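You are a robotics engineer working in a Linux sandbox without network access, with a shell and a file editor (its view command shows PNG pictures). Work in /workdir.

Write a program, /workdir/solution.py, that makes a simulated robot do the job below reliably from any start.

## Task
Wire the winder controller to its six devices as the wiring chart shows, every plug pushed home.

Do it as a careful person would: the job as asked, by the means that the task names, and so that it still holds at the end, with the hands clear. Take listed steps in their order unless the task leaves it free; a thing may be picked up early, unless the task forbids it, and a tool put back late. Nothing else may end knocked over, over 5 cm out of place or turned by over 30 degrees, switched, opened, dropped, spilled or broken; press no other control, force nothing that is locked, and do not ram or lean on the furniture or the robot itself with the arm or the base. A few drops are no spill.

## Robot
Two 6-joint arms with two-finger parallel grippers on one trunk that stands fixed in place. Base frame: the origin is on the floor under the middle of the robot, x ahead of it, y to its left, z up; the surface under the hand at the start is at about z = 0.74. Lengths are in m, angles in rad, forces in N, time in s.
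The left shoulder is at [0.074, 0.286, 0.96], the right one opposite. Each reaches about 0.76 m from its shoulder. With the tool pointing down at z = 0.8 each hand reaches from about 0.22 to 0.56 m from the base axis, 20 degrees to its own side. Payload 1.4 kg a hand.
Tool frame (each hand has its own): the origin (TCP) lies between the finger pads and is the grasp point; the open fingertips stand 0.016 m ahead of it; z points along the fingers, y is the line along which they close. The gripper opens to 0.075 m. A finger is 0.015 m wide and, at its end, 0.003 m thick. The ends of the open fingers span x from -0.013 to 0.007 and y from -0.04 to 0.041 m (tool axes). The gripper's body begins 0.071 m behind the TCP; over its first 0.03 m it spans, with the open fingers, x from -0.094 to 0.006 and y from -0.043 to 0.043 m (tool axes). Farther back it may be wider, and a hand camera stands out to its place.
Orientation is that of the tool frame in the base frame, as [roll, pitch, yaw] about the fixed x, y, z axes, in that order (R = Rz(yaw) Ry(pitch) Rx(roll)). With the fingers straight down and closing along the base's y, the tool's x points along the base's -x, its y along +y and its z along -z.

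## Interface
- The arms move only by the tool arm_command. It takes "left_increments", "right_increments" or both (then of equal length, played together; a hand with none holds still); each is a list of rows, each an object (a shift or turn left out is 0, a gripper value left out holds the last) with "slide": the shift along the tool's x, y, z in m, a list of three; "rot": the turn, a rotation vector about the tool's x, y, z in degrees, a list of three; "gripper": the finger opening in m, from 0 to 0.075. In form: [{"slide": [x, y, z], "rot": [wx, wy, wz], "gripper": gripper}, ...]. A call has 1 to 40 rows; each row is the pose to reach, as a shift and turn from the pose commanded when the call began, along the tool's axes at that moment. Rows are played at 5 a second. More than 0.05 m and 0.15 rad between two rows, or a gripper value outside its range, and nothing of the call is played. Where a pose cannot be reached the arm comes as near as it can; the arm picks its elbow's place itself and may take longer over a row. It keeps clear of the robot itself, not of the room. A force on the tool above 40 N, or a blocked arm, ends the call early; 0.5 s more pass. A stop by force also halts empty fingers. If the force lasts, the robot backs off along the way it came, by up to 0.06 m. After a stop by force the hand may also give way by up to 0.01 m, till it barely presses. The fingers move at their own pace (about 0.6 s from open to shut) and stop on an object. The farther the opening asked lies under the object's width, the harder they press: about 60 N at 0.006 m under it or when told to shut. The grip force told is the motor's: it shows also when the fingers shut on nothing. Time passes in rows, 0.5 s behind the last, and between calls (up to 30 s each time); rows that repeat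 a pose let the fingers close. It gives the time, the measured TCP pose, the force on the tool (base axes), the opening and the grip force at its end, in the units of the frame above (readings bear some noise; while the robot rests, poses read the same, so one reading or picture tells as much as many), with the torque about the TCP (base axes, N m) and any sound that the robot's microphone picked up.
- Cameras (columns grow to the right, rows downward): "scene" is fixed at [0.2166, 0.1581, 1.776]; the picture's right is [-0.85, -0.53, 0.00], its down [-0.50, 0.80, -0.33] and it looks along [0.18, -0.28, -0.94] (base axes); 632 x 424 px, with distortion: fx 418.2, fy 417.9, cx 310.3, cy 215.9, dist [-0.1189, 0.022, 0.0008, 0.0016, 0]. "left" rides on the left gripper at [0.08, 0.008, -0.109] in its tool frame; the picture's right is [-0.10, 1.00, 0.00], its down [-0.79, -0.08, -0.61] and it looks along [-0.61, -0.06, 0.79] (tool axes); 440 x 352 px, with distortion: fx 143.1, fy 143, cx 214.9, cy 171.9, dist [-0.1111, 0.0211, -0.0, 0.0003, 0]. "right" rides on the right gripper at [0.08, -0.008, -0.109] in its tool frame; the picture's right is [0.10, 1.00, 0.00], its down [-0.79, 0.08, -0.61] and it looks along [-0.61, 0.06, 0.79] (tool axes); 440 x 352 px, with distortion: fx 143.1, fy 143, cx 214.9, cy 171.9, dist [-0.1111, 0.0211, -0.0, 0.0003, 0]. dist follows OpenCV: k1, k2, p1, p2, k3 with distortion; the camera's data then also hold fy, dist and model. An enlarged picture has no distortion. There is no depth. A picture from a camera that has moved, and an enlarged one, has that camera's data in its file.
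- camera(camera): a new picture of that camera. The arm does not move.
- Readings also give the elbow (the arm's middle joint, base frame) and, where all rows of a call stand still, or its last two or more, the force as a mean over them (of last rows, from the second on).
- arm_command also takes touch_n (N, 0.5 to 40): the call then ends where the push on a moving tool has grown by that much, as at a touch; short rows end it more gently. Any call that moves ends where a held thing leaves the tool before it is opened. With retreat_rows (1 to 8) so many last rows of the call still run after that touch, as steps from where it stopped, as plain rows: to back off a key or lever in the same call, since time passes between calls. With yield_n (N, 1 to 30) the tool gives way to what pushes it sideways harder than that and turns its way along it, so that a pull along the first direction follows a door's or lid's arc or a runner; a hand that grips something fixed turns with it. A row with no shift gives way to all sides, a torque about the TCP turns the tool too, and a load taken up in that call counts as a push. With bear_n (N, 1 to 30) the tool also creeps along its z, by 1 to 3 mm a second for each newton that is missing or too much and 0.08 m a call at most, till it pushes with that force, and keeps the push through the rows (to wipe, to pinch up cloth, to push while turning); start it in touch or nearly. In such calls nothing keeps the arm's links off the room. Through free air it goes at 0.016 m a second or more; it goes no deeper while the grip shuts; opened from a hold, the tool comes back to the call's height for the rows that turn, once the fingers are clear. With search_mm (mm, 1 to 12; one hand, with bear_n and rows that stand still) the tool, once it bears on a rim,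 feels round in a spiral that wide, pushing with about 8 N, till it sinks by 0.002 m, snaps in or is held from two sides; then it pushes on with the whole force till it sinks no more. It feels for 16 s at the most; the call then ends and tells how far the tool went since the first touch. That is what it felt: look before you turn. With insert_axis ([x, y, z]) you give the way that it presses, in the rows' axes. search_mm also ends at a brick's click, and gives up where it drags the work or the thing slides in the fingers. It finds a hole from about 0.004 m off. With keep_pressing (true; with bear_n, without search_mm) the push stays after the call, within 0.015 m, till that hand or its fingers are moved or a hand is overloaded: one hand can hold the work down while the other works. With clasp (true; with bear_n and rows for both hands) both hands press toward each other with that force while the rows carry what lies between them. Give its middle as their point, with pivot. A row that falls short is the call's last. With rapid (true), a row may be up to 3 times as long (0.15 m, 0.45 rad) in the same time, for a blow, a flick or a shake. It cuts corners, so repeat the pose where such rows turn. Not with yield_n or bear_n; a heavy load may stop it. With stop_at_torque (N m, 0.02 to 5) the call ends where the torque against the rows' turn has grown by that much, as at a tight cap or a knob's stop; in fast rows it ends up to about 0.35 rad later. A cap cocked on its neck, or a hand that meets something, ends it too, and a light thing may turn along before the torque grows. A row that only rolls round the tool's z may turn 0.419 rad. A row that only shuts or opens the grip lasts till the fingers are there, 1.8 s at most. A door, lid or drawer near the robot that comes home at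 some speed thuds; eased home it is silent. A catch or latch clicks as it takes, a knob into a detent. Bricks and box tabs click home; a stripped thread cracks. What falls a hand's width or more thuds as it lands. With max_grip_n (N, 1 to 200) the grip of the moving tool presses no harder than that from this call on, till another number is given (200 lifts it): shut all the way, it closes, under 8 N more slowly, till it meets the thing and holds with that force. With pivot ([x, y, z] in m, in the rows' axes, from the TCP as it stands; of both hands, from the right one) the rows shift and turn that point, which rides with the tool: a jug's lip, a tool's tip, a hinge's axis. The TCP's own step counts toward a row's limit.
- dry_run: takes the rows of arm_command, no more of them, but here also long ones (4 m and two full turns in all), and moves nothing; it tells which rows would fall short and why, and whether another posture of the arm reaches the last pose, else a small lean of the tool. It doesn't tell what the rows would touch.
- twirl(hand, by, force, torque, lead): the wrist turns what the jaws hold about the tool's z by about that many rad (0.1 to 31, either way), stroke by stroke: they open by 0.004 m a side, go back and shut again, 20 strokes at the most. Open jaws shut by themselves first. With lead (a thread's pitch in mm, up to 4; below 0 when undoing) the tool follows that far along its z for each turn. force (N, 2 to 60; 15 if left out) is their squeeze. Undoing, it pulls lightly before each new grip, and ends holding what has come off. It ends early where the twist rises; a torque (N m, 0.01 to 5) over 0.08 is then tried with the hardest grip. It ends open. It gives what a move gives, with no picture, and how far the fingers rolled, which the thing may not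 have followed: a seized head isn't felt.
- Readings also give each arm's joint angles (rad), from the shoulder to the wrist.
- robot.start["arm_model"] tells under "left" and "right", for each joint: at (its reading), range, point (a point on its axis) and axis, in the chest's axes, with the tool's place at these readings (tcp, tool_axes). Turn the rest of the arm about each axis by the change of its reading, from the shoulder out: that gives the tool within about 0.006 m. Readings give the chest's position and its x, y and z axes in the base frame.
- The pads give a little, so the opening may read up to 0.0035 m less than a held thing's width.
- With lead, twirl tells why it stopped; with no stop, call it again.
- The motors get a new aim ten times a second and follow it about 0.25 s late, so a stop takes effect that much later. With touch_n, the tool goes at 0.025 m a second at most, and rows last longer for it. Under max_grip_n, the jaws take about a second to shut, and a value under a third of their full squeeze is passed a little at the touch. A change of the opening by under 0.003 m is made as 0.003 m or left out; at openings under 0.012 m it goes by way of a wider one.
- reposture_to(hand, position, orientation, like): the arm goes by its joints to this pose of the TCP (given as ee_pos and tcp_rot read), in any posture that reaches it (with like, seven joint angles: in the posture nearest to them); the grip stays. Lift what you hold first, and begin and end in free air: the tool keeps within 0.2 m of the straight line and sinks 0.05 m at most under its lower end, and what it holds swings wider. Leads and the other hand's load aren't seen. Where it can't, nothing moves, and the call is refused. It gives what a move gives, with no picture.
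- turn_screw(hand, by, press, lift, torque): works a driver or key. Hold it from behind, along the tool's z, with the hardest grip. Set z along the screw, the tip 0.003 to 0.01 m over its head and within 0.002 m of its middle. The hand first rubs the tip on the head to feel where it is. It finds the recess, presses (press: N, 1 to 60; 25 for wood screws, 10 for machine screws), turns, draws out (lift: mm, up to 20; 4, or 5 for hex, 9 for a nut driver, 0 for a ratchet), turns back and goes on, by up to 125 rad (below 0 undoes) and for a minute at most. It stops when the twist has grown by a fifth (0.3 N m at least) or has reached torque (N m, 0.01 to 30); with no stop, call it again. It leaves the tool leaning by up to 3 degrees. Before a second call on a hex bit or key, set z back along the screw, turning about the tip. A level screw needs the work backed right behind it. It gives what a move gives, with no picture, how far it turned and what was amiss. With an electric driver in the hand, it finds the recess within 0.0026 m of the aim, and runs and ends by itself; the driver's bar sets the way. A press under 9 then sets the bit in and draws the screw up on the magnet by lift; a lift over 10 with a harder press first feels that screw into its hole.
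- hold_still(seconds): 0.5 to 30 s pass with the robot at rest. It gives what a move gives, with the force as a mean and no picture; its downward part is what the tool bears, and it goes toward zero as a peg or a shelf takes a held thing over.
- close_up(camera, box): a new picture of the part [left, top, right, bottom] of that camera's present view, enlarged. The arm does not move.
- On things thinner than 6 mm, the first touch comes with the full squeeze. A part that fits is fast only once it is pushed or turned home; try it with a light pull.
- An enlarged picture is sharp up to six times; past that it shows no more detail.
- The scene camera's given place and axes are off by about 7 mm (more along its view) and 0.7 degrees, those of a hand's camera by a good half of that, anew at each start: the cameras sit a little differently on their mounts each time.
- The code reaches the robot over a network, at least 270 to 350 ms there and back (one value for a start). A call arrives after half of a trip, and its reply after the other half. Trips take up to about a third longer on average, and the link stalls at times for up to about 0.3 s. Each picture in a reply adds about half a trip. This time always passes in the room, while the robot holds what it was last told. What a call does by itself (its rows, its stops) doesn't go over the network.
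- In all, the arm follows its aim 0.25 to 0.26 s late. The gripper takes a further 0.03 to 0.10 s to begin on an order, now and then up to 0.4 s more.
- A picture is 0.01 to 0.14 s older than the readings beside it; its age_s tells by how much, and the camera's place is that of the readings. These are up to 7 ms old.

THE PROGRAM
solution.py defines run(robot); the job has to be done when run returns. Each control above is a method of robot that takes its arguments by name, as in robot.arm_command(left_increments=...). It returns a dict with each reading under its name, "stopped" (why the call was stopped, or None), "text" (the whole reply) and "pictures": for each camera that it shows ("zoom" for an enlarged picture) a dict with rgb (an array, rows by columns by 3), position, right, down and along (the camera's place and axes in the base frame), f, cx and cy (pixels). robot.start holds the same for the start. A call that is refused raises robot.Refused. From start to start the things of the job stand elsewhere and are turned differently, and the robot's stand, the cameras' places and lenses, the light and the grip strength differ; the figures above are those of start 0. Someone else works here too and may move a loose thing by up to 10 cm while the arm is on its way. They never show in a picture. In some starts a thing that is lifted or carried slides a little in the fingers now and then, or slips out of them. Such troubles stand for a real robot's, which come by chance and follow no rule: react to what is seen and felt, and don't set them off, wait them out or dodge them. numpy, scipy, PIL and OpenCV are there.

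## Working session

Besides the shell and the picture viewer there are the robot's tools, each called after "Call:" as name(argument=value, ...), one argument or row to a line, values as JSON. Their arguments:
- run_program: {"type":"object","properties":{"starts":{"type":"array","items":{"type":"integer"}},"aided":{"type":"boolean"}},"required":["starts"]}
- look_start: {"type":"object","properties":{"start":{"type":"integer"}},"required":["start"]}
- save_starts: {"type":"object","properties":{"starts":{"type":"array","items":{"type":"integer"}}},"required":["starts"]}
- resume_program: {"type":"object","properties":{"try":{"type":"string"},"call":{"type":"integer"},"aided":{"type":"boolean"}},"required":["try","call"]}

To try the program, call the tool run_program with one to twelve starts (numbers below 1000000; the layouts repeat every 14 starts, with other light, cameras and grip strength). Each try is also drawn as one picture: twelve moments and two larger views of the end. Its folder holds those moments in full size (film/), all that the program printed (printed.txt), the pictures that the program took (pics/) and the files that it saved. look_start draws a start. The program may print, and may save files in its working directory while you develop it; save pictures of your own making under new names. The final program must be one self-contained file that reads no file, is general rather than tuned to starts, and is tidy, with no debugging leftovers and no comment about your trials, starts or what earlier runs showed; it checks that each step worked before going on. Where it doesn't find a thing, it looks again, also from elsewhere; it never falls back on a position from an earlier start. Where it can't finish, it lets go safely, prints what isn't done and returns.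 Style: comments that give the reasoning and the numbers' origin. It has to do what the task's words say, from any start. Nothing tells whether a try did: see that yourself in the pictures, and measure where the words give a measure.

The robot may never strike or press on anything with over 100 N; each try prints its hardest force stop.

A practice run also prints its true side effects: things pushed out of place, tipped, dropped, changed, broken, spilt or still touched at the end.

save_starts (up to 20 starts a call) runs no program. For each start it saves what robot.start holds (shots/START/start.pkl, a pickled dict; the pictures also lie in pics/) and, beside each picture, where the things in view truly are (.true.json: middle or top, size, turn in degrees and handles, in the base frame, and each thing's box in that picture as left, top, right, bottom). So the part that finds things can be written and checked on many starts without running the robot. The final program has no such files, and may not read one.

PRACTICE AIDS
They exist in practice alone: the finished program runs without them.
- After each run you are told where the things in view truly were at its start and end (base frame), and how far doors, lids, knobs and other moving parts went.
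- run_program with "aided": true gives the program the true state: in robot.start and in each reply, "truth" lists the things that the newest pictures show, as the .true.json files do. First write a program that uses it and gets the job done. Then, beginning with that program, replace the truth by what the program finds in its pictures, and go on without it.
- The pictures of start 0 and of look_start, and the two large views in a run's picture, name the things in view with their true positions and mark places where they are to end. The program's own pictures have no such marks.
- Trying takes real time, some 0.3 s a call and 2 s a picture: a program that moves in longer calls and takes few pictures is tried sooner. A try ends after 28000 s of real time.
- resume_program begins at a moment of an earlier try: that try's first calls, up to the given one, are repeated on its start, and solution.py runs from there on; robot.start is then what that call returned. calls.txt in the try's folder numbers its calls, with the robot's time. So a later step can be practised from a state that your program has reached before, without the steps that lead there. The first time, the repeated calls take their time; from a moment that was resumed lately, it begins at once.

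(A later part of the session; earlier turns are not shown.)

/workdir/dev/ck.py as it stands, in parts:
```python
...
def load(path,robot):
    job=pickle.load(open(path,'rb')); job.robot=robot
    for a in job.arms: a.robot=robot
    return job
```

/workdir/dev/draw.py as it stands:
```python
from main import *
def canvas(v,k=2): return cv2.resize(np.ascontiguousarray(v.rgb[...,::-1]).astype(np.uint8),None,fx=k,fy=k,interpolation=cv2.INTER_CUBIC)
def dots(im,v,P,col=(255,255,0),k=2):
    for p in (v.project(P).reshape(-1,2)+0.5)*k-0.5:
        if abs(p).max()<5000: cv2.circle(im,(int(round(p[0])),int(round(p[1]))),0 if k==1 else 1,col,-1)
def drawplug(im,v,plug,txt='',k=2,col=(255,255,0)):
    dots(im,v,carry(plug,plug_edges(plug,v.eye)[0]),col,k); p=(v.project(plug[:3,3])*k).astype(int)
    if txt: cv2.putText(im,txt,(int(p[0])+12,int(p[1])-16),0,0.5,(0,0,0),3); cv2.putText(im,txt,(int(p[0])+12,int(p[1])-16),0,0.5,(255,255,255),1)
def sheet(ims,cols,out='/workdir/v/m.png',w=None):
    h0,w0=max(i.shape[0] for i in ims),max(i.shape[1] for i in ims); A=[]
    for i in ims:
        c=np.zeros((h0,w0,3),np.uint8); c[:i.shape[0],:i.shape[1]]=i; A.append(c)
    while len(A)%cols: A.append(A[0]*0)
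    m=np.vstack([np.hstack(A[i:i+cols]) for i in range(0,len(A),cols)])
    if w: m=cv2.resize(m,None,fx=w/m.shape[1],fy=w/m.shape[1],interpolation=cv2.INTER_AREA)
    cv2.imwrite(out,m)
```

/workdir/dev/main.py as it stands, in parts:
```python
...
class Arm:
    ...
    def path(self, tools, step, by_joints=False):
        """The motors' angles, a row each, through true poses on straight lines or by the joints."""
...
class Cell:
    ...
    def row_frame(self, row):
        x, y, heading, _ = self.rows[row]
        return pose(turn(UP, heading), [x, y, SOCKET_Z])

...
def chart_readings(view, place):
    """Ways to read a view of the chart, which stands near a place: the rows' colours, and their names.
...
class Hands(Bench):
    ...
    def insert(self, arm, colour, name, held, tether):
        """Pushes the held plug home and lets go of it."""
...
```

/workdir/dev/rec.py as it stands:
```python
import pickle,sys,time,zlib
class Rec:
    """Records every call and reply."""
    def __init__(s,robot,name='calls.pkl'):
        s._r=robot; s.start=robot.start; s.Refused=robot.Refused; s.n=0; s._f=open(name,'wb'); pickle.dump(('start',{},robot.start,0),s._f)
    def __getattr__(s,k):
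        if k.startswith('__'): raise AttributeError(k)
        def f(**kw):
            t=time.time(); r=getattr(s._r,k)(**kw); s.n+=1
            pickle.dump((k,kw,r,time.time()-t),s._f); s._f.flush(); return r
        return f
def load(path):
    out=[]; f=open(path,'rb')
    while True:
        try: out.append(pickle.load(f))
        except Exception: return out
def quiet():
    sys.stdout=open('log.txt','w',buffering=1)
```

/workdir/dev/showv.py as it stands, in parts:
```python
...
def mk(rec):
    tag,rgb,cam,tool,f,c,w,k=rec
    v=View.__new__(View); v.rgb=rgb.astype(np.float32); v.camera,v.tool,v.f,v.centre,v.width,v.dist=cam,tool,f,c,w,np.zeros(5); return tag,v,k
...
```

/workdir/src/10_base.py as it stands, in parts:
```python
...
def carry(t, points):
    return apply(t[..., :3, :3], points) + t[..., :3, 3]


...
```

View /workdir/v/m.png

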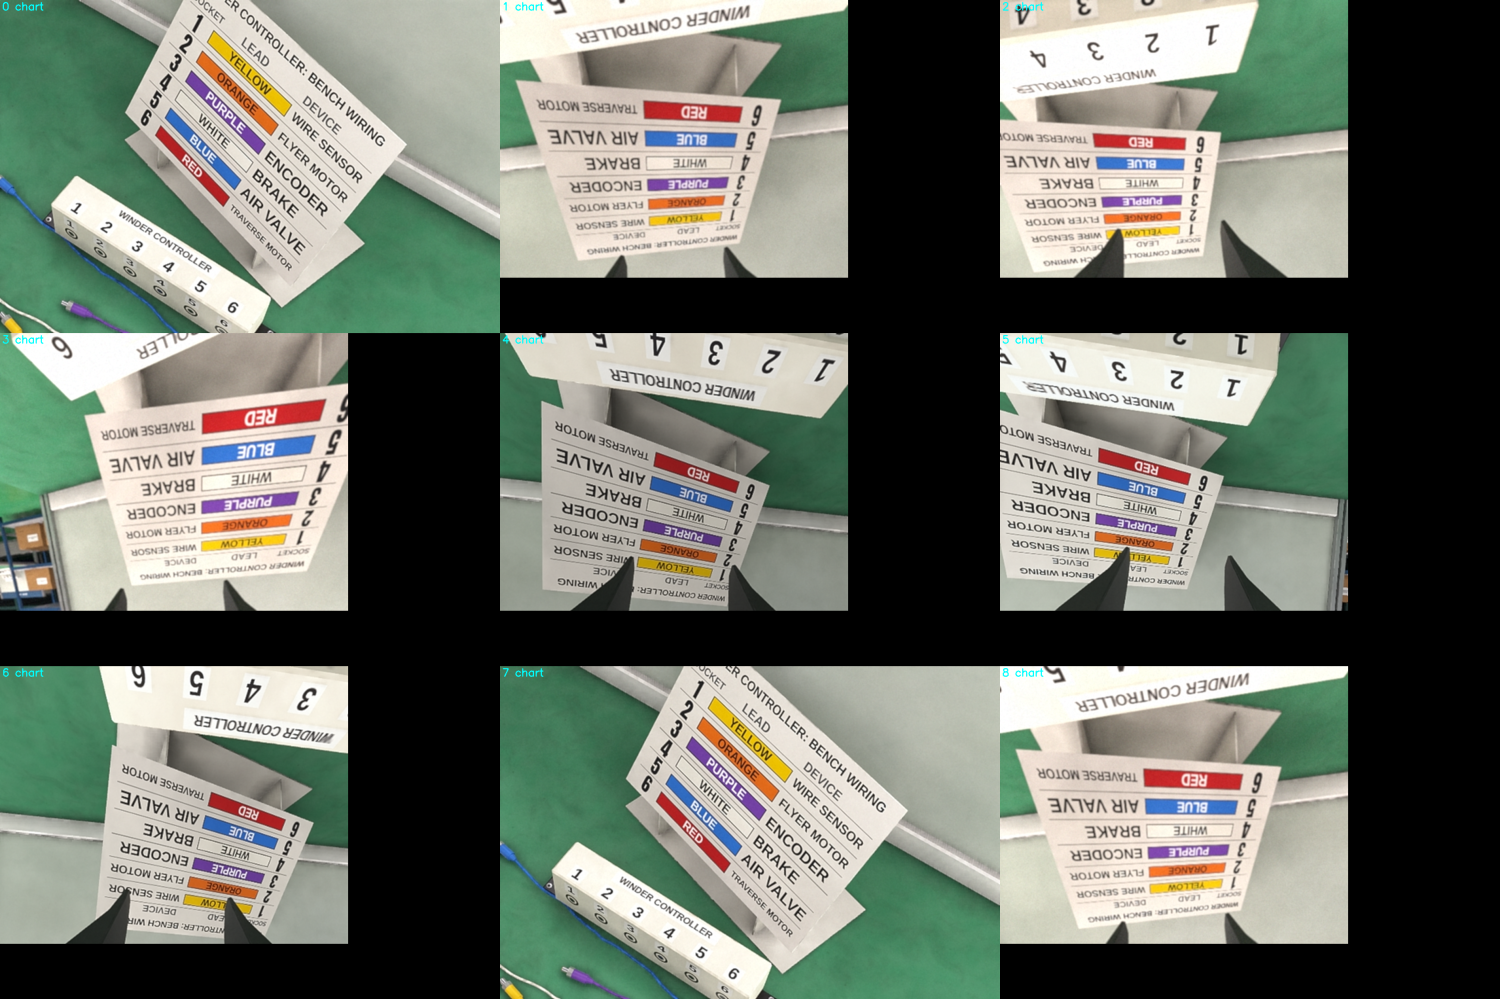

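```bash
cd /workdir; cat > dev/t47.py <<'EOF'
import sys; sys.path.insert(0,'/workdir/dev')
from devrun import *
from showv import mk
ims=[]
orig=main.text_line
for run,ids in (('023_start15',(0,1,4)),('023_start18',(0,1))):
    V=rec.load(f'runs/{run}/views.pkl'); J=ck.load(f'runs/{run}/s0.ck',None)
    for i in ids:
        v=mk(V[i])[1]
        if i==0: del v.tool
        raw=[]
        main.text_line=lambda g:(raw.append(g),orig(g))[1]
        R=list(chart_readings(v,carry(J.cell.row_frame('controller'),[0.2,0,0.12])))
        if R:
            ims.append(np.hstack([np.pad(g,2) for g in raw[18:24]])); ims.append(np.hstack([np.pad(cv2.resize(255-255*t[0]/t[0].max(),(270,27)),2) for t in R[3][1]]))
            print(run,i,[round(t[1],1) for t in R[3][1]])
cv2.imwrite('v/m.png',np.vstack(ims).astype(np.uint8))
EOF
python dev/t47.py
```

```text
023_start15 0 [13.4, 12.7, 8.9, 6.5, 7.7, 15.9]
023_start15 1 [7.9, 9.7, 9.1, 6.6, 10.3, 17.8]
023_start15 4 [9.1, 11.5, 9.7, 7.6, 10.4, 17.8]
023_start18 0 [11.4, 11.5, 8.2, 5.7, 8.1, 14.1]
023_start18 1 [10.6, 11.1, 7.9, 5.6, 8.1, 15.0]
```

View /workdir/v/m.png

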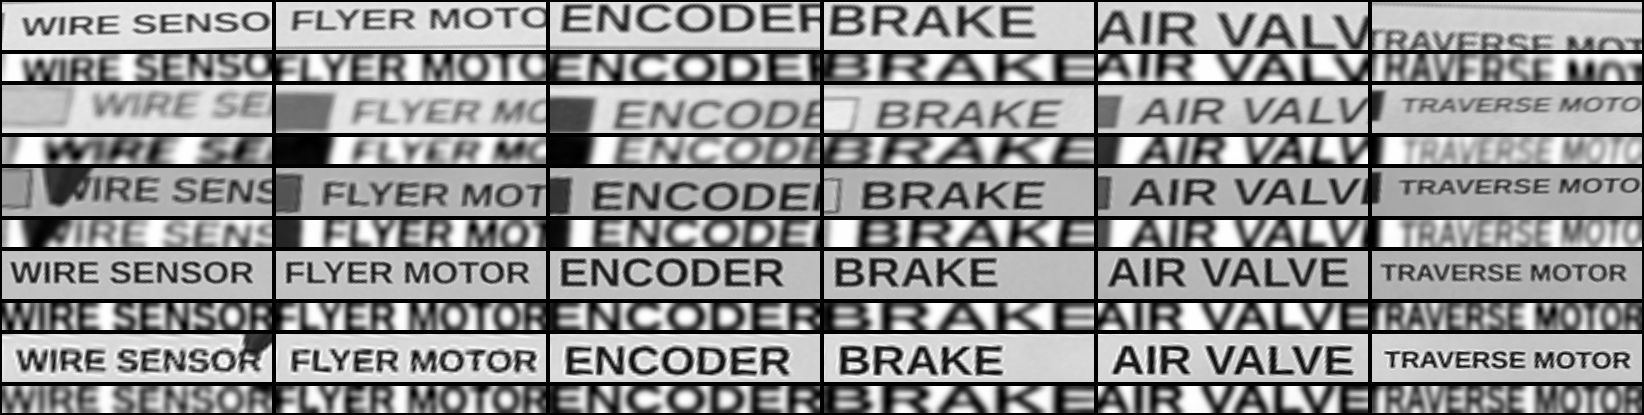

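```bash
cd /workdir && ls && wc -l src/*.py && cat src/47_chart.py
```

```text
dev
pics
runs
shots
solution.py
src
src_v1
src_v2
src_v3
src_v4
start0
v
   239 src/10_base.py
   202 src/20_arm.py
    96 src/30_rings.py
   101 src/35_cell.py
   228 src/40_plugs.py
    70 src/45_cords.py
   101 src/47_chart.py
   182 src/50_space.py
   238 src/60_bench.py
   217 src/70_hands.py
   207 src/80_job.py
   143 src/90_run.py
  2024 total
# ---- The wiring chart ----------------------------------------------------------------------
# A row of the chart gives a controller socket (1 to 6 from the top), a bar in the lead's colour and a device's
# name. The names are not spelt out here: each is compared with the labels on the devices, which have the same type.
LABEL_MIDDLE, LABEL_SIZE = (0.032, 0.0, 0.027), (0.064, 0.042)     # the card on a device, from its socket


def text_line(grey):
    """The text on a patch of paper, set in one line of a standard size, and its length in letter heights."""
    ink = np.maximum(1 - grey / np.percentile(grey, 85) - 0.05, 0).astype(np.float32)
    amount = ink.mean(1)
    bands = np.flatnonzero(np.diff(np.r_[0, amount > 0.4 * amount.max(), 0])).reshape(-1, 2)
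    parts = []
    for top, bottom in bands:
        if bottom - top > 0.6 * np.diff(bands).max():              # thinner bands are rules and edges
            amount = ink[top:bottom].mean(0)
            first, last = np.flatnonzero(amount > 0.3 * amount.max())[[0, -1]]
            word = ink[top:bottom, first:last + 1]
            parts += [np.zeros((16, 7), np.float32), cv2.resize(word, (1 + 16 * word.shape[1] // len(word), 16))]
    line = np.hstack(parts[1:]) if parts else ink
    return cv2.GaussianBlur(cv2.resize(line, (160, 16), interpolation=cv2.INTER_AREA), (0, 0), 1.5), line.shape[1] / 16


def text_likeness(first, second):
    """Up to 1 for two lines of text: their correlation, less their difference in length."""
    correlation = np.nan_to_num(cv2.matchTemplate(first[0], second[0][:, 3:-3], cv2.TM_CCOEFF_NORMED)).max()
    return correlation - abs(math.log(first[1] / second[1])) / 2


def device_label(view, socket):
    """The text on a device, which reads from the robot's side; None unless the view shows the whole card."""
    step = 0.0004
    size = [round(side / step) for side in LABEL_SIZE]
    down, right = np.mgrid[-0.028:0.028:step, -0.039:0.039:step][..., None]
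    rightward = socket[:3, 0] * np.sign(-socket[1, 0])
    pixels = view.project(carry(socket, LABEL_MIDDLE) + right * rightward + down * np.cross(rightward, UP))
    if pick_pixels(view, masks_of(view)["fingers"], pixels[25:-25, 25:-25], outside=True).any():
        return None
    grey = sample(view.rgb.min(2), pixels)
    paper = cv2.morphologyEx(grey, cv2.MORPH_CLOSE, np.ones((15, 15)))
    left, top = cv2.minMaxLoc(cv2.matchTemplate(paper, np.ones(size[::-1], np.float32), cv2.TM_CCORR))[3]
    return text_line(grey[top + 8:top + size[1] - 8, left + 5:left + size[0] - 5])


def colour_bar(view, colour, rightward):
    """The ends of the largest long bar of a colour that has paper all round it, left one first; else None."""
    masks = masks_of(view)
    mask = cv2.morphologyEx(masks[colour].astype(np.uint8), cv2.MORPH_OPEN, np.ones((2, 2)))
    outlines = cv2.findContours(cv2.morphologyEx(mask, cv2.MORPH_CLOSE, np.ones((3, 3))), cv2.RETR_EXTERNAL, cv2.CHAIN_APPROX_SIMPLE)[0]
    for hull in sorted(map(cv2.convexHull, outlines), key=cv2.contourArea, reverse=True)[:6]:
        bar = cv2.fillConvexPoly(0 * mask, hull, 1)
        rim = cv2.dilate(bar, np.ones((7, 7))) > cv2.dilate(bar, np.ones((5, 5)))
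        if bar.sum() > 60 and masks["grey"][rim].mean() > 0.6 and view.inside(hull, 1).all():
            pixels = np.argwhere(bar)[:, ::-1]
            spread, axes = np.linalg.eigh(np.cov(pixels.T))
            if spread[1] > 6 * spread[0]:
                half = axes[:, 1] * math.sqrt(3 * spread[1]) * np.sign(axes[:, 1] @ rightward)
                return pixels.mean(0) + [-half, half]
    return None


def chart_readings(view, place):
    """Ways to read a view of the chart, which stands near a place: the rows' colours, and their names.

    The white bar does not stand out from the paper, so it is tried in each of the rows.
    """
    rightward, downward = view.project(place - 0.01 * np.array([ACROSS, unit(UP + AHEAD / 2)])) - view.project(place)
    bars = {colour: colour_bar(view, colour, rightward) for colour in HUES}
    if any(ends is None for ends in bars.values()):
        return
    across = np.mean([ends[1] - ends[0] for ends in bars.values()], 0) @ [[0, 1], [-1, 0]]
    order = sorted(bars, key=lambda colour: bars[colour].mean(0) @ across * (across @ downward))
    # In bar lengths and rows, a name stands from 1.03 to 1.92 and is under 0.8 high.
    strip = np.stack(np.meshgrid(np.linspace(1.03, 1.92, 270), np.linspace(-0.4, 0.4, 48)), -1)
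    for white in range(6):
        colours = [*order[:white], "white", *order[white:]]
        ends = np.float32([(end, colours.index(colour)) for colour in order for end in (0, 1)])
        squared = cv2.findHomography(ends, np.concatenate([bars[colour] for colour in order]))[0]
        if squared is not None:
            yield colours, [text_line(sample(view.rgb[..., 1], cv2.perspectiveTransform(strip + (0, row), squared)))
                            for row in range(6)]


def match_chart(readings, labels):
    """The wiring that fits best (colour -> its two sockets), if it leaves no doubt.

    labels: socket name -> that device's text, from one view or more.
    """
    best, devices = (-math.inf, None), list(labels)
    for colours, names in readings if all(labels.values()) else []:
        likeness = np.array([[max(text_likeness(name, text) for text in labels[device]) for device in devices] for name in names])
        rows, matched = linear_sum_assignment(likeness, maximize=True)
        likeness = likeness[:, matched]
        own = np.diag(likeness)
        # Each name must be like its label, and no two may fit nearly as well the other way round.
        margin = (own + own[:, None] - likeness - likeness.T + np.eye(6)).min()
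        print("chart", colours, np.round(own, 2), round(margin, 2))  # dbg
        wiring = {colour: (("controller", row), devices[device]) for row, (colour, device) in enumerate(zip(colours, matched))}
        best = max(best, (own.sum(), wiring if own.min() > 0.4 and margin > 0.25 else None), key=lambda item: item[0])
    return best[1]
```

```bash
cd /workdir && cat src/10_base.py src/20_arm.py
```

```text
import functools
import itertools
import sys, traceback  # dbg
import math
from collections import Counter, namedtuple

import cv2
import numpy as np
from scipy.ndimage import map_coordinates
from scipy.optimize import linear_sum_assignment
from scipy.sparse.csgraph import dijkstra, minimum_spanning_tree
from scipy.spatial.distance import cdist
from scipy.spatial.transform import Rotation

rad = math.radians
AHEAD, ACROSS, UP = np.eye(3)

# ---- Sizes of the parts (m), measured in enlarged pictures -------------------------------
BENCH_Z = 0.74
SOCKET_Z = 0.782                                   # all sockets are level, 42 mm over the bench
# The three rows of sockets: how many, how far apart, and the radius of the ring printed round each.
ROW_COUNT = {"controller": 6, "left": 3, "right": 3}
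ROW_PITCH = {"controller": 0.06, "left": 0.09, "right": 0.09}
RING_RADIUS = {"controller": 0.0132, "left": 0.0177, "right": 0.0177}
# A plug along its axis, from its middle: cone, coloured barrel, nut, pin.
TAIL, BARREL_REAR, BARREL_FRONT, NUT_FRONT, PIN_TIP = -0.028, -0.018, 0.008, 0.016, 0.028
CORD_RADIUS, CONE_RADII, BARREL_RADIUS, NUT_RADIUS, PIN_RADIUS = 0.0022, (0.0035, 0.006), 0.008, 0.0087, 0.0049
LEAD_SPAN = 0.466                                  # between the middles of a taut lead's plugs
LYING_Z = BENCH_Z + 0.0083                         # axis of a plug that lies on its nut's flat
# Sections of a finger in the tool frame: z, front x, rear x, thickness.
FINGER = np.array([[16, -6, 4, 3], [4, -15, 6, 5], [-10, -28, 7, 9], [-35, -51, 7, 25], [-50, -80, 7, 33],
                   [-62, -94, 7, 38]]) / 1000
APEX_SPREAD = 0.0034                               # the fingers' apexes are this much farther apart than the opening
FULL_OPEN = 0.075


class Trouble(Exception):
    """A step did not work; the message says which."""


# ---- Geometry: these work on single vectors and 4 x 4 poses, and on arrays of them -----------
def norm(v):
    return np.linalg.norm(v, axis=-1)


def unit(v):
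    return v / norm(v)[..., None]


def dot(a, b):
    return (a * b).sum(-1)


def apply(rotation, v):
    return (rotation @ np.asarray(v)[..., None])[..., 0]


def turn(axis, angle=1.0):
    """Rotation matrix for a turn about the axis by its length times the angle."""
    vector = np.asarray(angle, float)[..., None] * axis
    return Rotation.from_rotvec(vector.reshape(-1, 3)).as_matrix().reshape(*vector.shape, 3)


def turn_vector(matrix):
    return Rotation.from_matrix(matrix).as_rotvec()


def wrap(angle):
    return (angle + math.pi) % (2 * math.pi) - math.pi


def level(heading):
    return np.stack([np.cos(heading), np.sin(heading), np.zeros_like(heading)], -1)


def flat(v):
    return v * [1, 1, 0]


def heading_of(v):
    return np.arctan2(v[..., 1], v[..., 0])


def angle_about(axis, a, b):
    """The turn about the axis that brings a in line with b."""
    return np.arctan2(dot(axis, np.cross(a, b)), dot(a, b) - dot(a, axis) * dot(b, axis))


def pose(rotation, position):
    t = np.zeros(np.broadcast_shapes(np.shape(rotation)[:-2], np.shape(position)[:-1]) + (4, 4))
    t[..., :3, :3], t[..., :3, 3], t[..., 3, 3] = rotation, position, 1
    return t


def inverse(t):
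    back = np.swapaxes(t[..., :3, :3], -1, -2)
    return pose(back, -apply(back, t[..., :3, 3]))


def carry(t, points):
    return apply(t[..., :3, :3], points) + t[..., :3, 3]


def shifted(t, shift):
    return pose(t[..., :3, :3], t[..., :3, 3] + shift)


def between(a, b, share):
    rotation = turn(turn_vector(b[:3, :3] @ a[:3, :3].T), share) @ a[:3, :3]
    return pose(rotation, a[:3, 3] + np.multiply.outer(share, b[:3, 3] - a[:3, 3]))


def gap(a, b):
    """Distance and angle between two poses."""
    return norm(a[:3, 3] - b[:3, 3]), norm(turn_vector(a[:3, :3] @ b[:3, :3].T))


def frame(middle, axis):
    """The frame of a plug or socket: x along its axis, y level."""
    across = unit(np.cross(UP, axis))
    return pose(np.stack([axis, across, np.cross(axis, across)], -1), middle)


def tool_axes(heading, tilt):
    """Fingers down and tilted forward along the heading, the camera behind them."""
    return turn(UP, heading) @ turn(ACROSS, math.pi - np.asarray(tilt))


def fit_numbers(misfits, numbers, rounds=8):
    """Gauss-Newton on misfits that are 1 at their usual size; those beyond 2 count less and less."""
    for k in range(rounds):
        now = misfits(numbers)
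        slopes = np.column_stack([misfits(numbers + 1e-6 * change) - now for change in np.eye(len(numbers))]) / 1e-6
        weight = (1 + (now / 2) ** 2) ** (-0.5 if k else 0.0)
        numbers = numbers - np.linalg.solve((slopes.T * weight) @ slopes + np.eye(len(numbers)), (slopes.T * weight) @ now)
    return numbers


class Chain:
    """An arm's kinematics: a base turn, three parallel pitch joints and two wrist joints that cross."""
    JOINTS = [0, 1, 3, 4, 5, 6]                    # the third of the seven readings is a dummy

    def __init__(self, start, side):
        model = start["arm_model"][side]
        chest = pose(np.array(start["chest axes"]).T, start["chest position"])
        self.zero, self.limits, point, axis = (np.array(model[key])[self.JOINTS]
                                               for key in ("at", "range", "point", "axis"))
        self.point, self.axis = carry(chest, point), unit(apply(chest[:3, :3], axis))
        self.tool = chest @ pose(Rotation.from_matrix(np.array(model["tool_axes"]).T).as_matrix(), model["tcp"])
        self.wrist = self.point[4] + self.axis[4] * dot(self.point[5] - self.point[4], self.axis[4])
        self.wrist_in_tool = carry(inverse(self.tool), self.wrist)

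    def forward(self, joints):
        rotations = turn(self.axis, joints - self.zero)
        links = pose(rotations, self.point - apply(rotations, self.point))
        tool = self.tool
        for k in range(5, -1, -1):
            tool = links[..., k, :, :] @ tool
        return tool

    def levers(self, joints):
        """How far (m) the hand's weight, 0.1 m up the gripper, hangs out from each joint's axis."""
        heights = carry(self.forward(joints[..., None, :] + 1e-4 * np.eye(7, 6)), [-0.04, 0.0, -0.1])[..., 2]
        return (heights[..., :6] - heights[..., 6:]) / 1e-4

    def solve(self, tool):
        """Joint angles for a tool pose, and the elbow's bend (below 0: out of reach)."""
        axis, point, pitch = self.axis, self.point, self.axis[1]
        wrist = carry(tool, self.wrist_in_tool)
        base = angle_about(axis[0], self.wrist - point[0], wrist - point[0])
        undo = turn(axis[0], -base)
        rest = undo @ tool[..., :3, :3] @ self.tool[:3, :3].T
        # The wrist's swing alone takes the last axis out of the arm's plane.
        swing = np.arcsin(np.clip(dot(pitch, rest @ axis[5]), -1, 1)) - math.asin(pitch @ axis[5])
        swing = swing * np.sign(np.linalg.det([pitch, axis[4], axis[5]]))
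        swung = turn(axis[4], swing)
        total = angle_about(pitch, swung @ axis[5], rest @ axis[5])
        pitched = turn(pitch, total)
        spin = angle_about(axis[5], axis[4], np.swapaxes(pitched @ swung, -1, -2) @ rest @ axis[4])
        # Upper arm and forearm make a triangle with the line from the shoulder to the fourth joint.
        line = apply(undo, wrist - point[0]) + point[0] - pitched @ (self.wrist - point[3]) - point[1]
        upper, fore = point[2] - point[1], point[3] - point[2]
        cosine = (dot(line, line) - upper @ upper - fore @ fore) / (2 * norm(upper) * norm(fore))
        bend = np.arccos(np.clip(cosine, -1, 1))
        elbow = bend - angle_about(pitch, upper, fore)
        shoulder = angle_about(pitch, upper + turn(pitch, elbow) @ fore, line)
        joints = self.zero + np.stack([base, shoulder, elbow, wrap(total - shoulder - elbow), swing, spin], -1)
        joints[..., 5] = wrap(joints[..., 5])
        return joints, np.where(cosine < 1, bend, 1 - cosine)


class View:
    """A picture, with the camera's pose (axes: right, down, along) in the base frame."""

    def __init__(self, picture):
        self.rgb = picture["rgb"].astype(np.float32)
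        self.f = picture["f"]
        self.centre = np.array([picture["cx"], picture["cy"]])
        self.dist = np.array(picture.get("dist", np.zeros(5)), float)
        axes = np.column_stack([picture[key] for key in ("right", "down", "along")])
        self.camera = pose(Rotation.from_matrix(axes).as_matrix(), picture["position"])

    @property
    def eye(self):
        return self.camera[:3, 3]

    def project(self, points):
        local = (np.asarray(points) - self.eye) @ self.camera[:3, :3]
        slope = local[..., :2] / np.maximum(local[..., 2:], 1e-3)
        square = (slope ** 2).sum(-1, keepdims=True)
        return self.centre + self.f * slope * (1 + self.dist[0] * square + self.dist[1] * square ** 2)

    def rays(self, pixels):
        """Lines of sight in the camera's own axes (for enlarged pictures, which have no distortion)."""
        slope = (np.asarray(pixels, float) - self.centre) / self.f
        return unit(np.concatenate([slope, np.ones_like(slope[..., :1])], -1))

    def on_level(self, pixels, height):
        rays = self.rays(pixels) @ self.camera[:3, :3].T
        return self.eye + rays * (height - self.eye[2]) / np.minimum(rays[..., 2:], -1e-3)

    def inside(self, pixels, margin=0):
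        size = np.array(self.rgb.shape[1::-1])
        return ((pixels >= margin) & (pixels <= size - 1 - margin)).all(-1)

    def pixel_size(self, point):
        """Off the camera's axis things are drawn larger, by the cosine one way and by its square the other."""
        sight = point - self.eye
        return norm(sight) * np.abs(unit(sight) @ self.camera[:3, 2]) ** 1.5 / self.f


def sample(image, pixels):
    """Bilinear values of a grey or colour image."""
    where = [pixels[..., 1], pixels[..., 0]]
    if image.ndim == 2:
        return map_coordinates(image, where, order=1, mode="nearest")
    return np.stack([sample(image[..., k], pixels) for k in range(image.shape[2])], -1)


# ---- The arms ----------------------------------------------------------------------------
# How far (rad) friction lets each motor trail its command, from slow strokes to and fro.
JOINT_LAG = np.array([0.004, 0.013, 0.010, 0.008, 0.008, 0.008])
# The joints' stiffness (N m a rad): the torque told in a push, over how far each then trails its command.
STIFFNESS = np.array([80, 80, 80, 15, 10, 10])
# How far a joint trails its motor, from pictures of the same pose; gravity takes up the play of the others.
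GEAR_PLAY = np.array([0.0025, 0.0005, 0.0, 0.0, 0.0015, 0.001])
# What the readings miss, with its usual size and spread: each joint's offset (rad) and sag (rad per m of lever),
# then the turn (rad) and shift (m) of the shoulder's seat, and of the camera's.
USUAL_ERROR = np.r_[np.zeros(6), 0, 0.028, 0.025, 0.08, 0.08, 0, 0, -0.02, 0, np.zeros(9)]
ERROR_SPREAD = np.r_[0.01, 0.012, 0.02, 0.04, 0.04, 0.06, 1e-3, 0.015, 0.03, 0.035, 0.08, 1e-3,
                     0.007, 0.007, 1e-3, [0.005] * 3, [0.005] * 3, [0.004] * 3]


def finger_sections(opening):
    """Corners of the fingers' sections in the tool frame: finger, section, corner, xyz."""
    return np.array([[[[x, side * (opening / 2 + y), z] for x in (front, rear) for y in (0, thick)]
                      for z, front, rear, thick in FINGER] for side in (1, -1)])


def finger_apexes(opening):
    """The corners of the two fingertips that the hand camera sees."""
    return np.array([[FINGER[0, 2], side * (opening + APEX_SPREAD) / 2, FINGER[0, 0]] for side in (1, -1)])


class Arm:
    """One arm. Poses given to it and by it are true ones: the readings with the calibration applied."""

    def __init__(self, robot, side):
        self.robot, self.side = robot, side
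        self.sign = 1 if side == "left" else -1
        self.chain = Chain(robot.start, side)
        self.note(robot.start)
        self.take_error(USUAL_ERROR)
        self.lens = View(robot.start["pictures"][side])
        self.mount = inverse(self.reading) @ self.lens.camera
        self.command = self.reading.copy()         # rows count from the commanded pose, so it is tracked
        self.going = np.zeros(6)                   # which way each joint moved last, -1 to 1
        # Raised beside the trunk, the hand is out of the other's way.
        self.rest = pose(tool_axes(self.sign * rad(30), 0.0), [0.25, self.sign * 0.46, 1.0])
        # Each call costs nearly a second, so rows (command, opening) wait till a reading or a picture is needed.
        self.waiting, self.aim = [], None
        self.parked, self.heard, self.hitch = False, "", None

    def take_error(self, error):
        self.error, self.offsets, self.sag = error, error[:6], error[6:12]
        shoulder = self.chain.point[0]
        self.base_error = pose(turn(error[12:15]), shoulder - turn(error[12:15]) @ shoulder + error[15:18])
        self.mount_error = pose(turn(error[18:21]), error[21:])

    def note(self, reply):
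        side = self.side
        self.reply = reply
        self.reading = pose(Rotation.from_euler("xyz", reply[side + "_tcp_rot"]).as_matrix(), reply[side + "_ee_pos"])
        self.joints = np.array(reply[side + "_joint angles"])[Chain.JOINTS]
        self.force = np.array(reply[side + "_wrist_force"])
        self.width = reply[side + "_gripper_width"]

    def nudge(self, joints, change):
        """What a small change of the joint angles does to a pose in the base frame."""
        return self.chain.forward(joints + change) @ inverse(self.chain.forward(joints))

    def corrected(self, stated, joints, going, levers):
        return self.base_error @ self.nudge(joints, self.offsets - GEAR_PLAY * going - self.sag * levers) @ stated

    @property
    def tool(self):
        return self.corrected(self.reading, self.joints, self.going, self.chain.levers(self.joints))

    @property
    def camera_in_tool(self):
        return self.mount @ self.mount_error

    def solve(self, tool):
        """The motors' angles for a true pose."""
        joints = self.chain.solve(inverse(self.base_error) @ tool)[0] - self.offsets
        return joints + self.sag * self.chain.levers(joints + self.sag * self.chain.levers(joints))

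    def reached(self, joints):
        """The true pose for the motors' angles."""
        return self.base_error @ self.chain.forward(joints + self.offsets - self.sag * self.chain.levers(joints))

    def room(self, tool):
        """How far (rad) the tightest joint is from its limit at a true pose; below 0: no reach."""
        joints, bend = self.chain.solve(inverse(self.base_error) @ tool)
        low, high = self.chain.limits.T + self.offsets
        # An elbow that is nearly straight cannot push along the arm, so it counts as a limit too.
        return np.minimum(np.minimum(joints - low, high - joints).min(-1), bend - 0.25)

    def winding(self, joints, point, force):
        """How far the motors must aim past these angles for a point of the tool to push with a force.

        A command that merely lies beyond the touch would tip the soft wrist by half a degree a newton.
        """
        places = carry(self.chain.forward(joints[..., None, :] + 1e-5 * np.eye(7, 6)), point)
        return dot(places[..., :6, :] - places[..., 6:, :], force[..., None, :]) / 1e-5 / STIFFNESS

    @property
    def end(self):
        """Where the hand will be once the waiting rows are played."""
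        return self.reached(self.aim) if self.waiting else self.tool

    @property
    def last_command(self):
        return self.waiting[-1][0] if self.waiting else self.command

    def path(self, tools, step, by_joints=False):
        """The motors' angles, a row each, through true poses on straight lines or by the joints."""
        rows = []
        for start, goal in zip([self.end, *tools], tools):
            distance, angle = gap(start, goal)
            count = max(1, math.ceil(max(distance / step, angle / 0.125)))
            rows.append(np.linspace(self.solve(start), self.solve(goal), count + 1)[1:] if by_joints
                        else self.solve(between(start, goal, np.arange(1, count + 1) / count)))
        return np.concatenate(rows)

    def add(self, path, opening=None, winding=0.0):
        """Adds a path to the waiting rows, leading each joint by its friction's lag and its play."""
        self.parked, self.aim = False, self.solve(self.end)
        for aim, more in zip(path, np.broadcast_to(winding, path.shape)):
            # A joint that is to move by 3 mrad or more must be led by the whole lag.
            self.going, self.aim = np.clip(self.going + (aim - self.aim) / 0.0015, -1, 1), aim
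            command = self.chain.forward(np.clip(aim + self.going * (JOINT_LAG + GEAR_PLAY) + more, *self.chain.limits.T))
            distance, angle = gap(self.last_command, command)
            count = max(1, math.ceil(max(distance / 0.049, angle / 0.147)))       # a row may be 0.05 m and 0.15 rad
            self.waiting += [(row, opening) for row in between(self.last_command, command, np.arange(1, count + 1) / count)]

    def follow(self, tools, opening=None, step=0.03):
        self.add(self.path(tools, step), opening)

    def grip(self, opening):
        """A row that only works the fingers lasts till they are there."""
        self.aim = self.solve(self.end)
        self.waiting.append((self.last_command, opening))

    def play(self):
        """Plays the waiting rows, 40 to a call; tells whether all of them were played."""
        waiting, self.waiting, self.heard = self.waiting, [], ""
        for first in range(0, len(waiting), 40):
            rows = []
            for command, opening in waiting[first:first + 40]:
                step = inverse(self.command) @ command
                rows.append({"slide": step[:3, 3].tolist(), "rot": np.degrees(turn_vector(step[:3, :3])).tolist(),
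                             **({} if opening is None else {"gripper": opening})})
            self.note(self.robot.arm_command(**{self.side + "_increments": rows}))
            self.command = command
            self.heard += str(self.reply.get("heard", ""))
            self.hitch = self.reply["stopped"] or next((self.reply[key] for key in self.reply if "out of reach" in key), None)
            if self.hitch:                         # the robot's command is then where the hand has got to
                self.going, self.command = np.zeros(6), self.reading.copy()
                return False
        return True

    def arrive(self):
        """Plays rows that are to end in free air."""
        if self.waiting and not self.play():
            raise Trouble(f"the {self.side} hand was stopped on its way: {self.hitch}")

    def take_bearings(self, share=1.0):
        """In free air the command is the reading plus the lag. Taking it so makes up for what the motors sag."""
        self.command = self.nudge(self.joints, share * self.going * JOINT_LAG) @ self.reading

    def look(self, point, zoom):
        """An enlarged picture round a point given in the base frame."""
        self.arrive()
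        self.lens.camera = self.tool @ self.camera_in_tool
        size = np.array(self.lens.rgb.shape[1::-1], float)
        half = size / zoom / 2
        middle = np.clip(self.lens.project(point), half, size - half)
        reply = self.robot.close_up(camera=self.side, box=[float(v) for v in (*(middle - half), *(middle + half))])
        view = View(reply["pictures"]["zoom"])
        view.arm, view.width = self, self.width
        view.state = view.camera, self.joints, self.going, self.chain.levers(self.joints)
        self.place(view)
        # By the time of the picture the joints have settled, and have crept up by a quarter of their lag.
        self.reading = view.state[0] @ inverse(self.mount)
        self.take_bearings(0.75)
        return view

    def place(self, view):
        """Gives a view of this arm the camera's and the tool's true poses, by the present calibration."""
        view.camera = self.corrected(*view.state) @ self.mount_error
        view.tool = view.camera @ inverse(self.camera_in_tool)

    def viewpoint(self, point, heading, slant, distance, most=60):
        """A tool pose that has the point in the part of the picture that the fingers leave free.

        The camera looks at it along the heading, slanted from the vertical. The free part reaches from
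        19 degrees behind the fingers' direction to 33 ahead of it. Other headings and slants are tried in turn.
        """
        options = [(abs(swing) + abs(more) + abs(ahead - 12) / 2, swing, more, ahead)
                   for swing in range(-60, 61, 15) for more in (-10, 0, 10, 20) for ahead in (2, 12, 20) if abs(swing) <= most]
        for _, swing, more, ahead in sorted(options):
            way, angle = heading + rad(swing), slant + rad(more)
            eye = point + distance * (math.cos(angle) * UP - math.sin(angle) * level(way))
            axes = tool_axes(way, angle - rad(ahead))
            tool = pose(axes, eye - axes @ self.mount[:3, 3])
            if self.room(tool) > 0.1 and tool[2, 3] > BENCH_Z + 0.125:
                return tool
        return None
```

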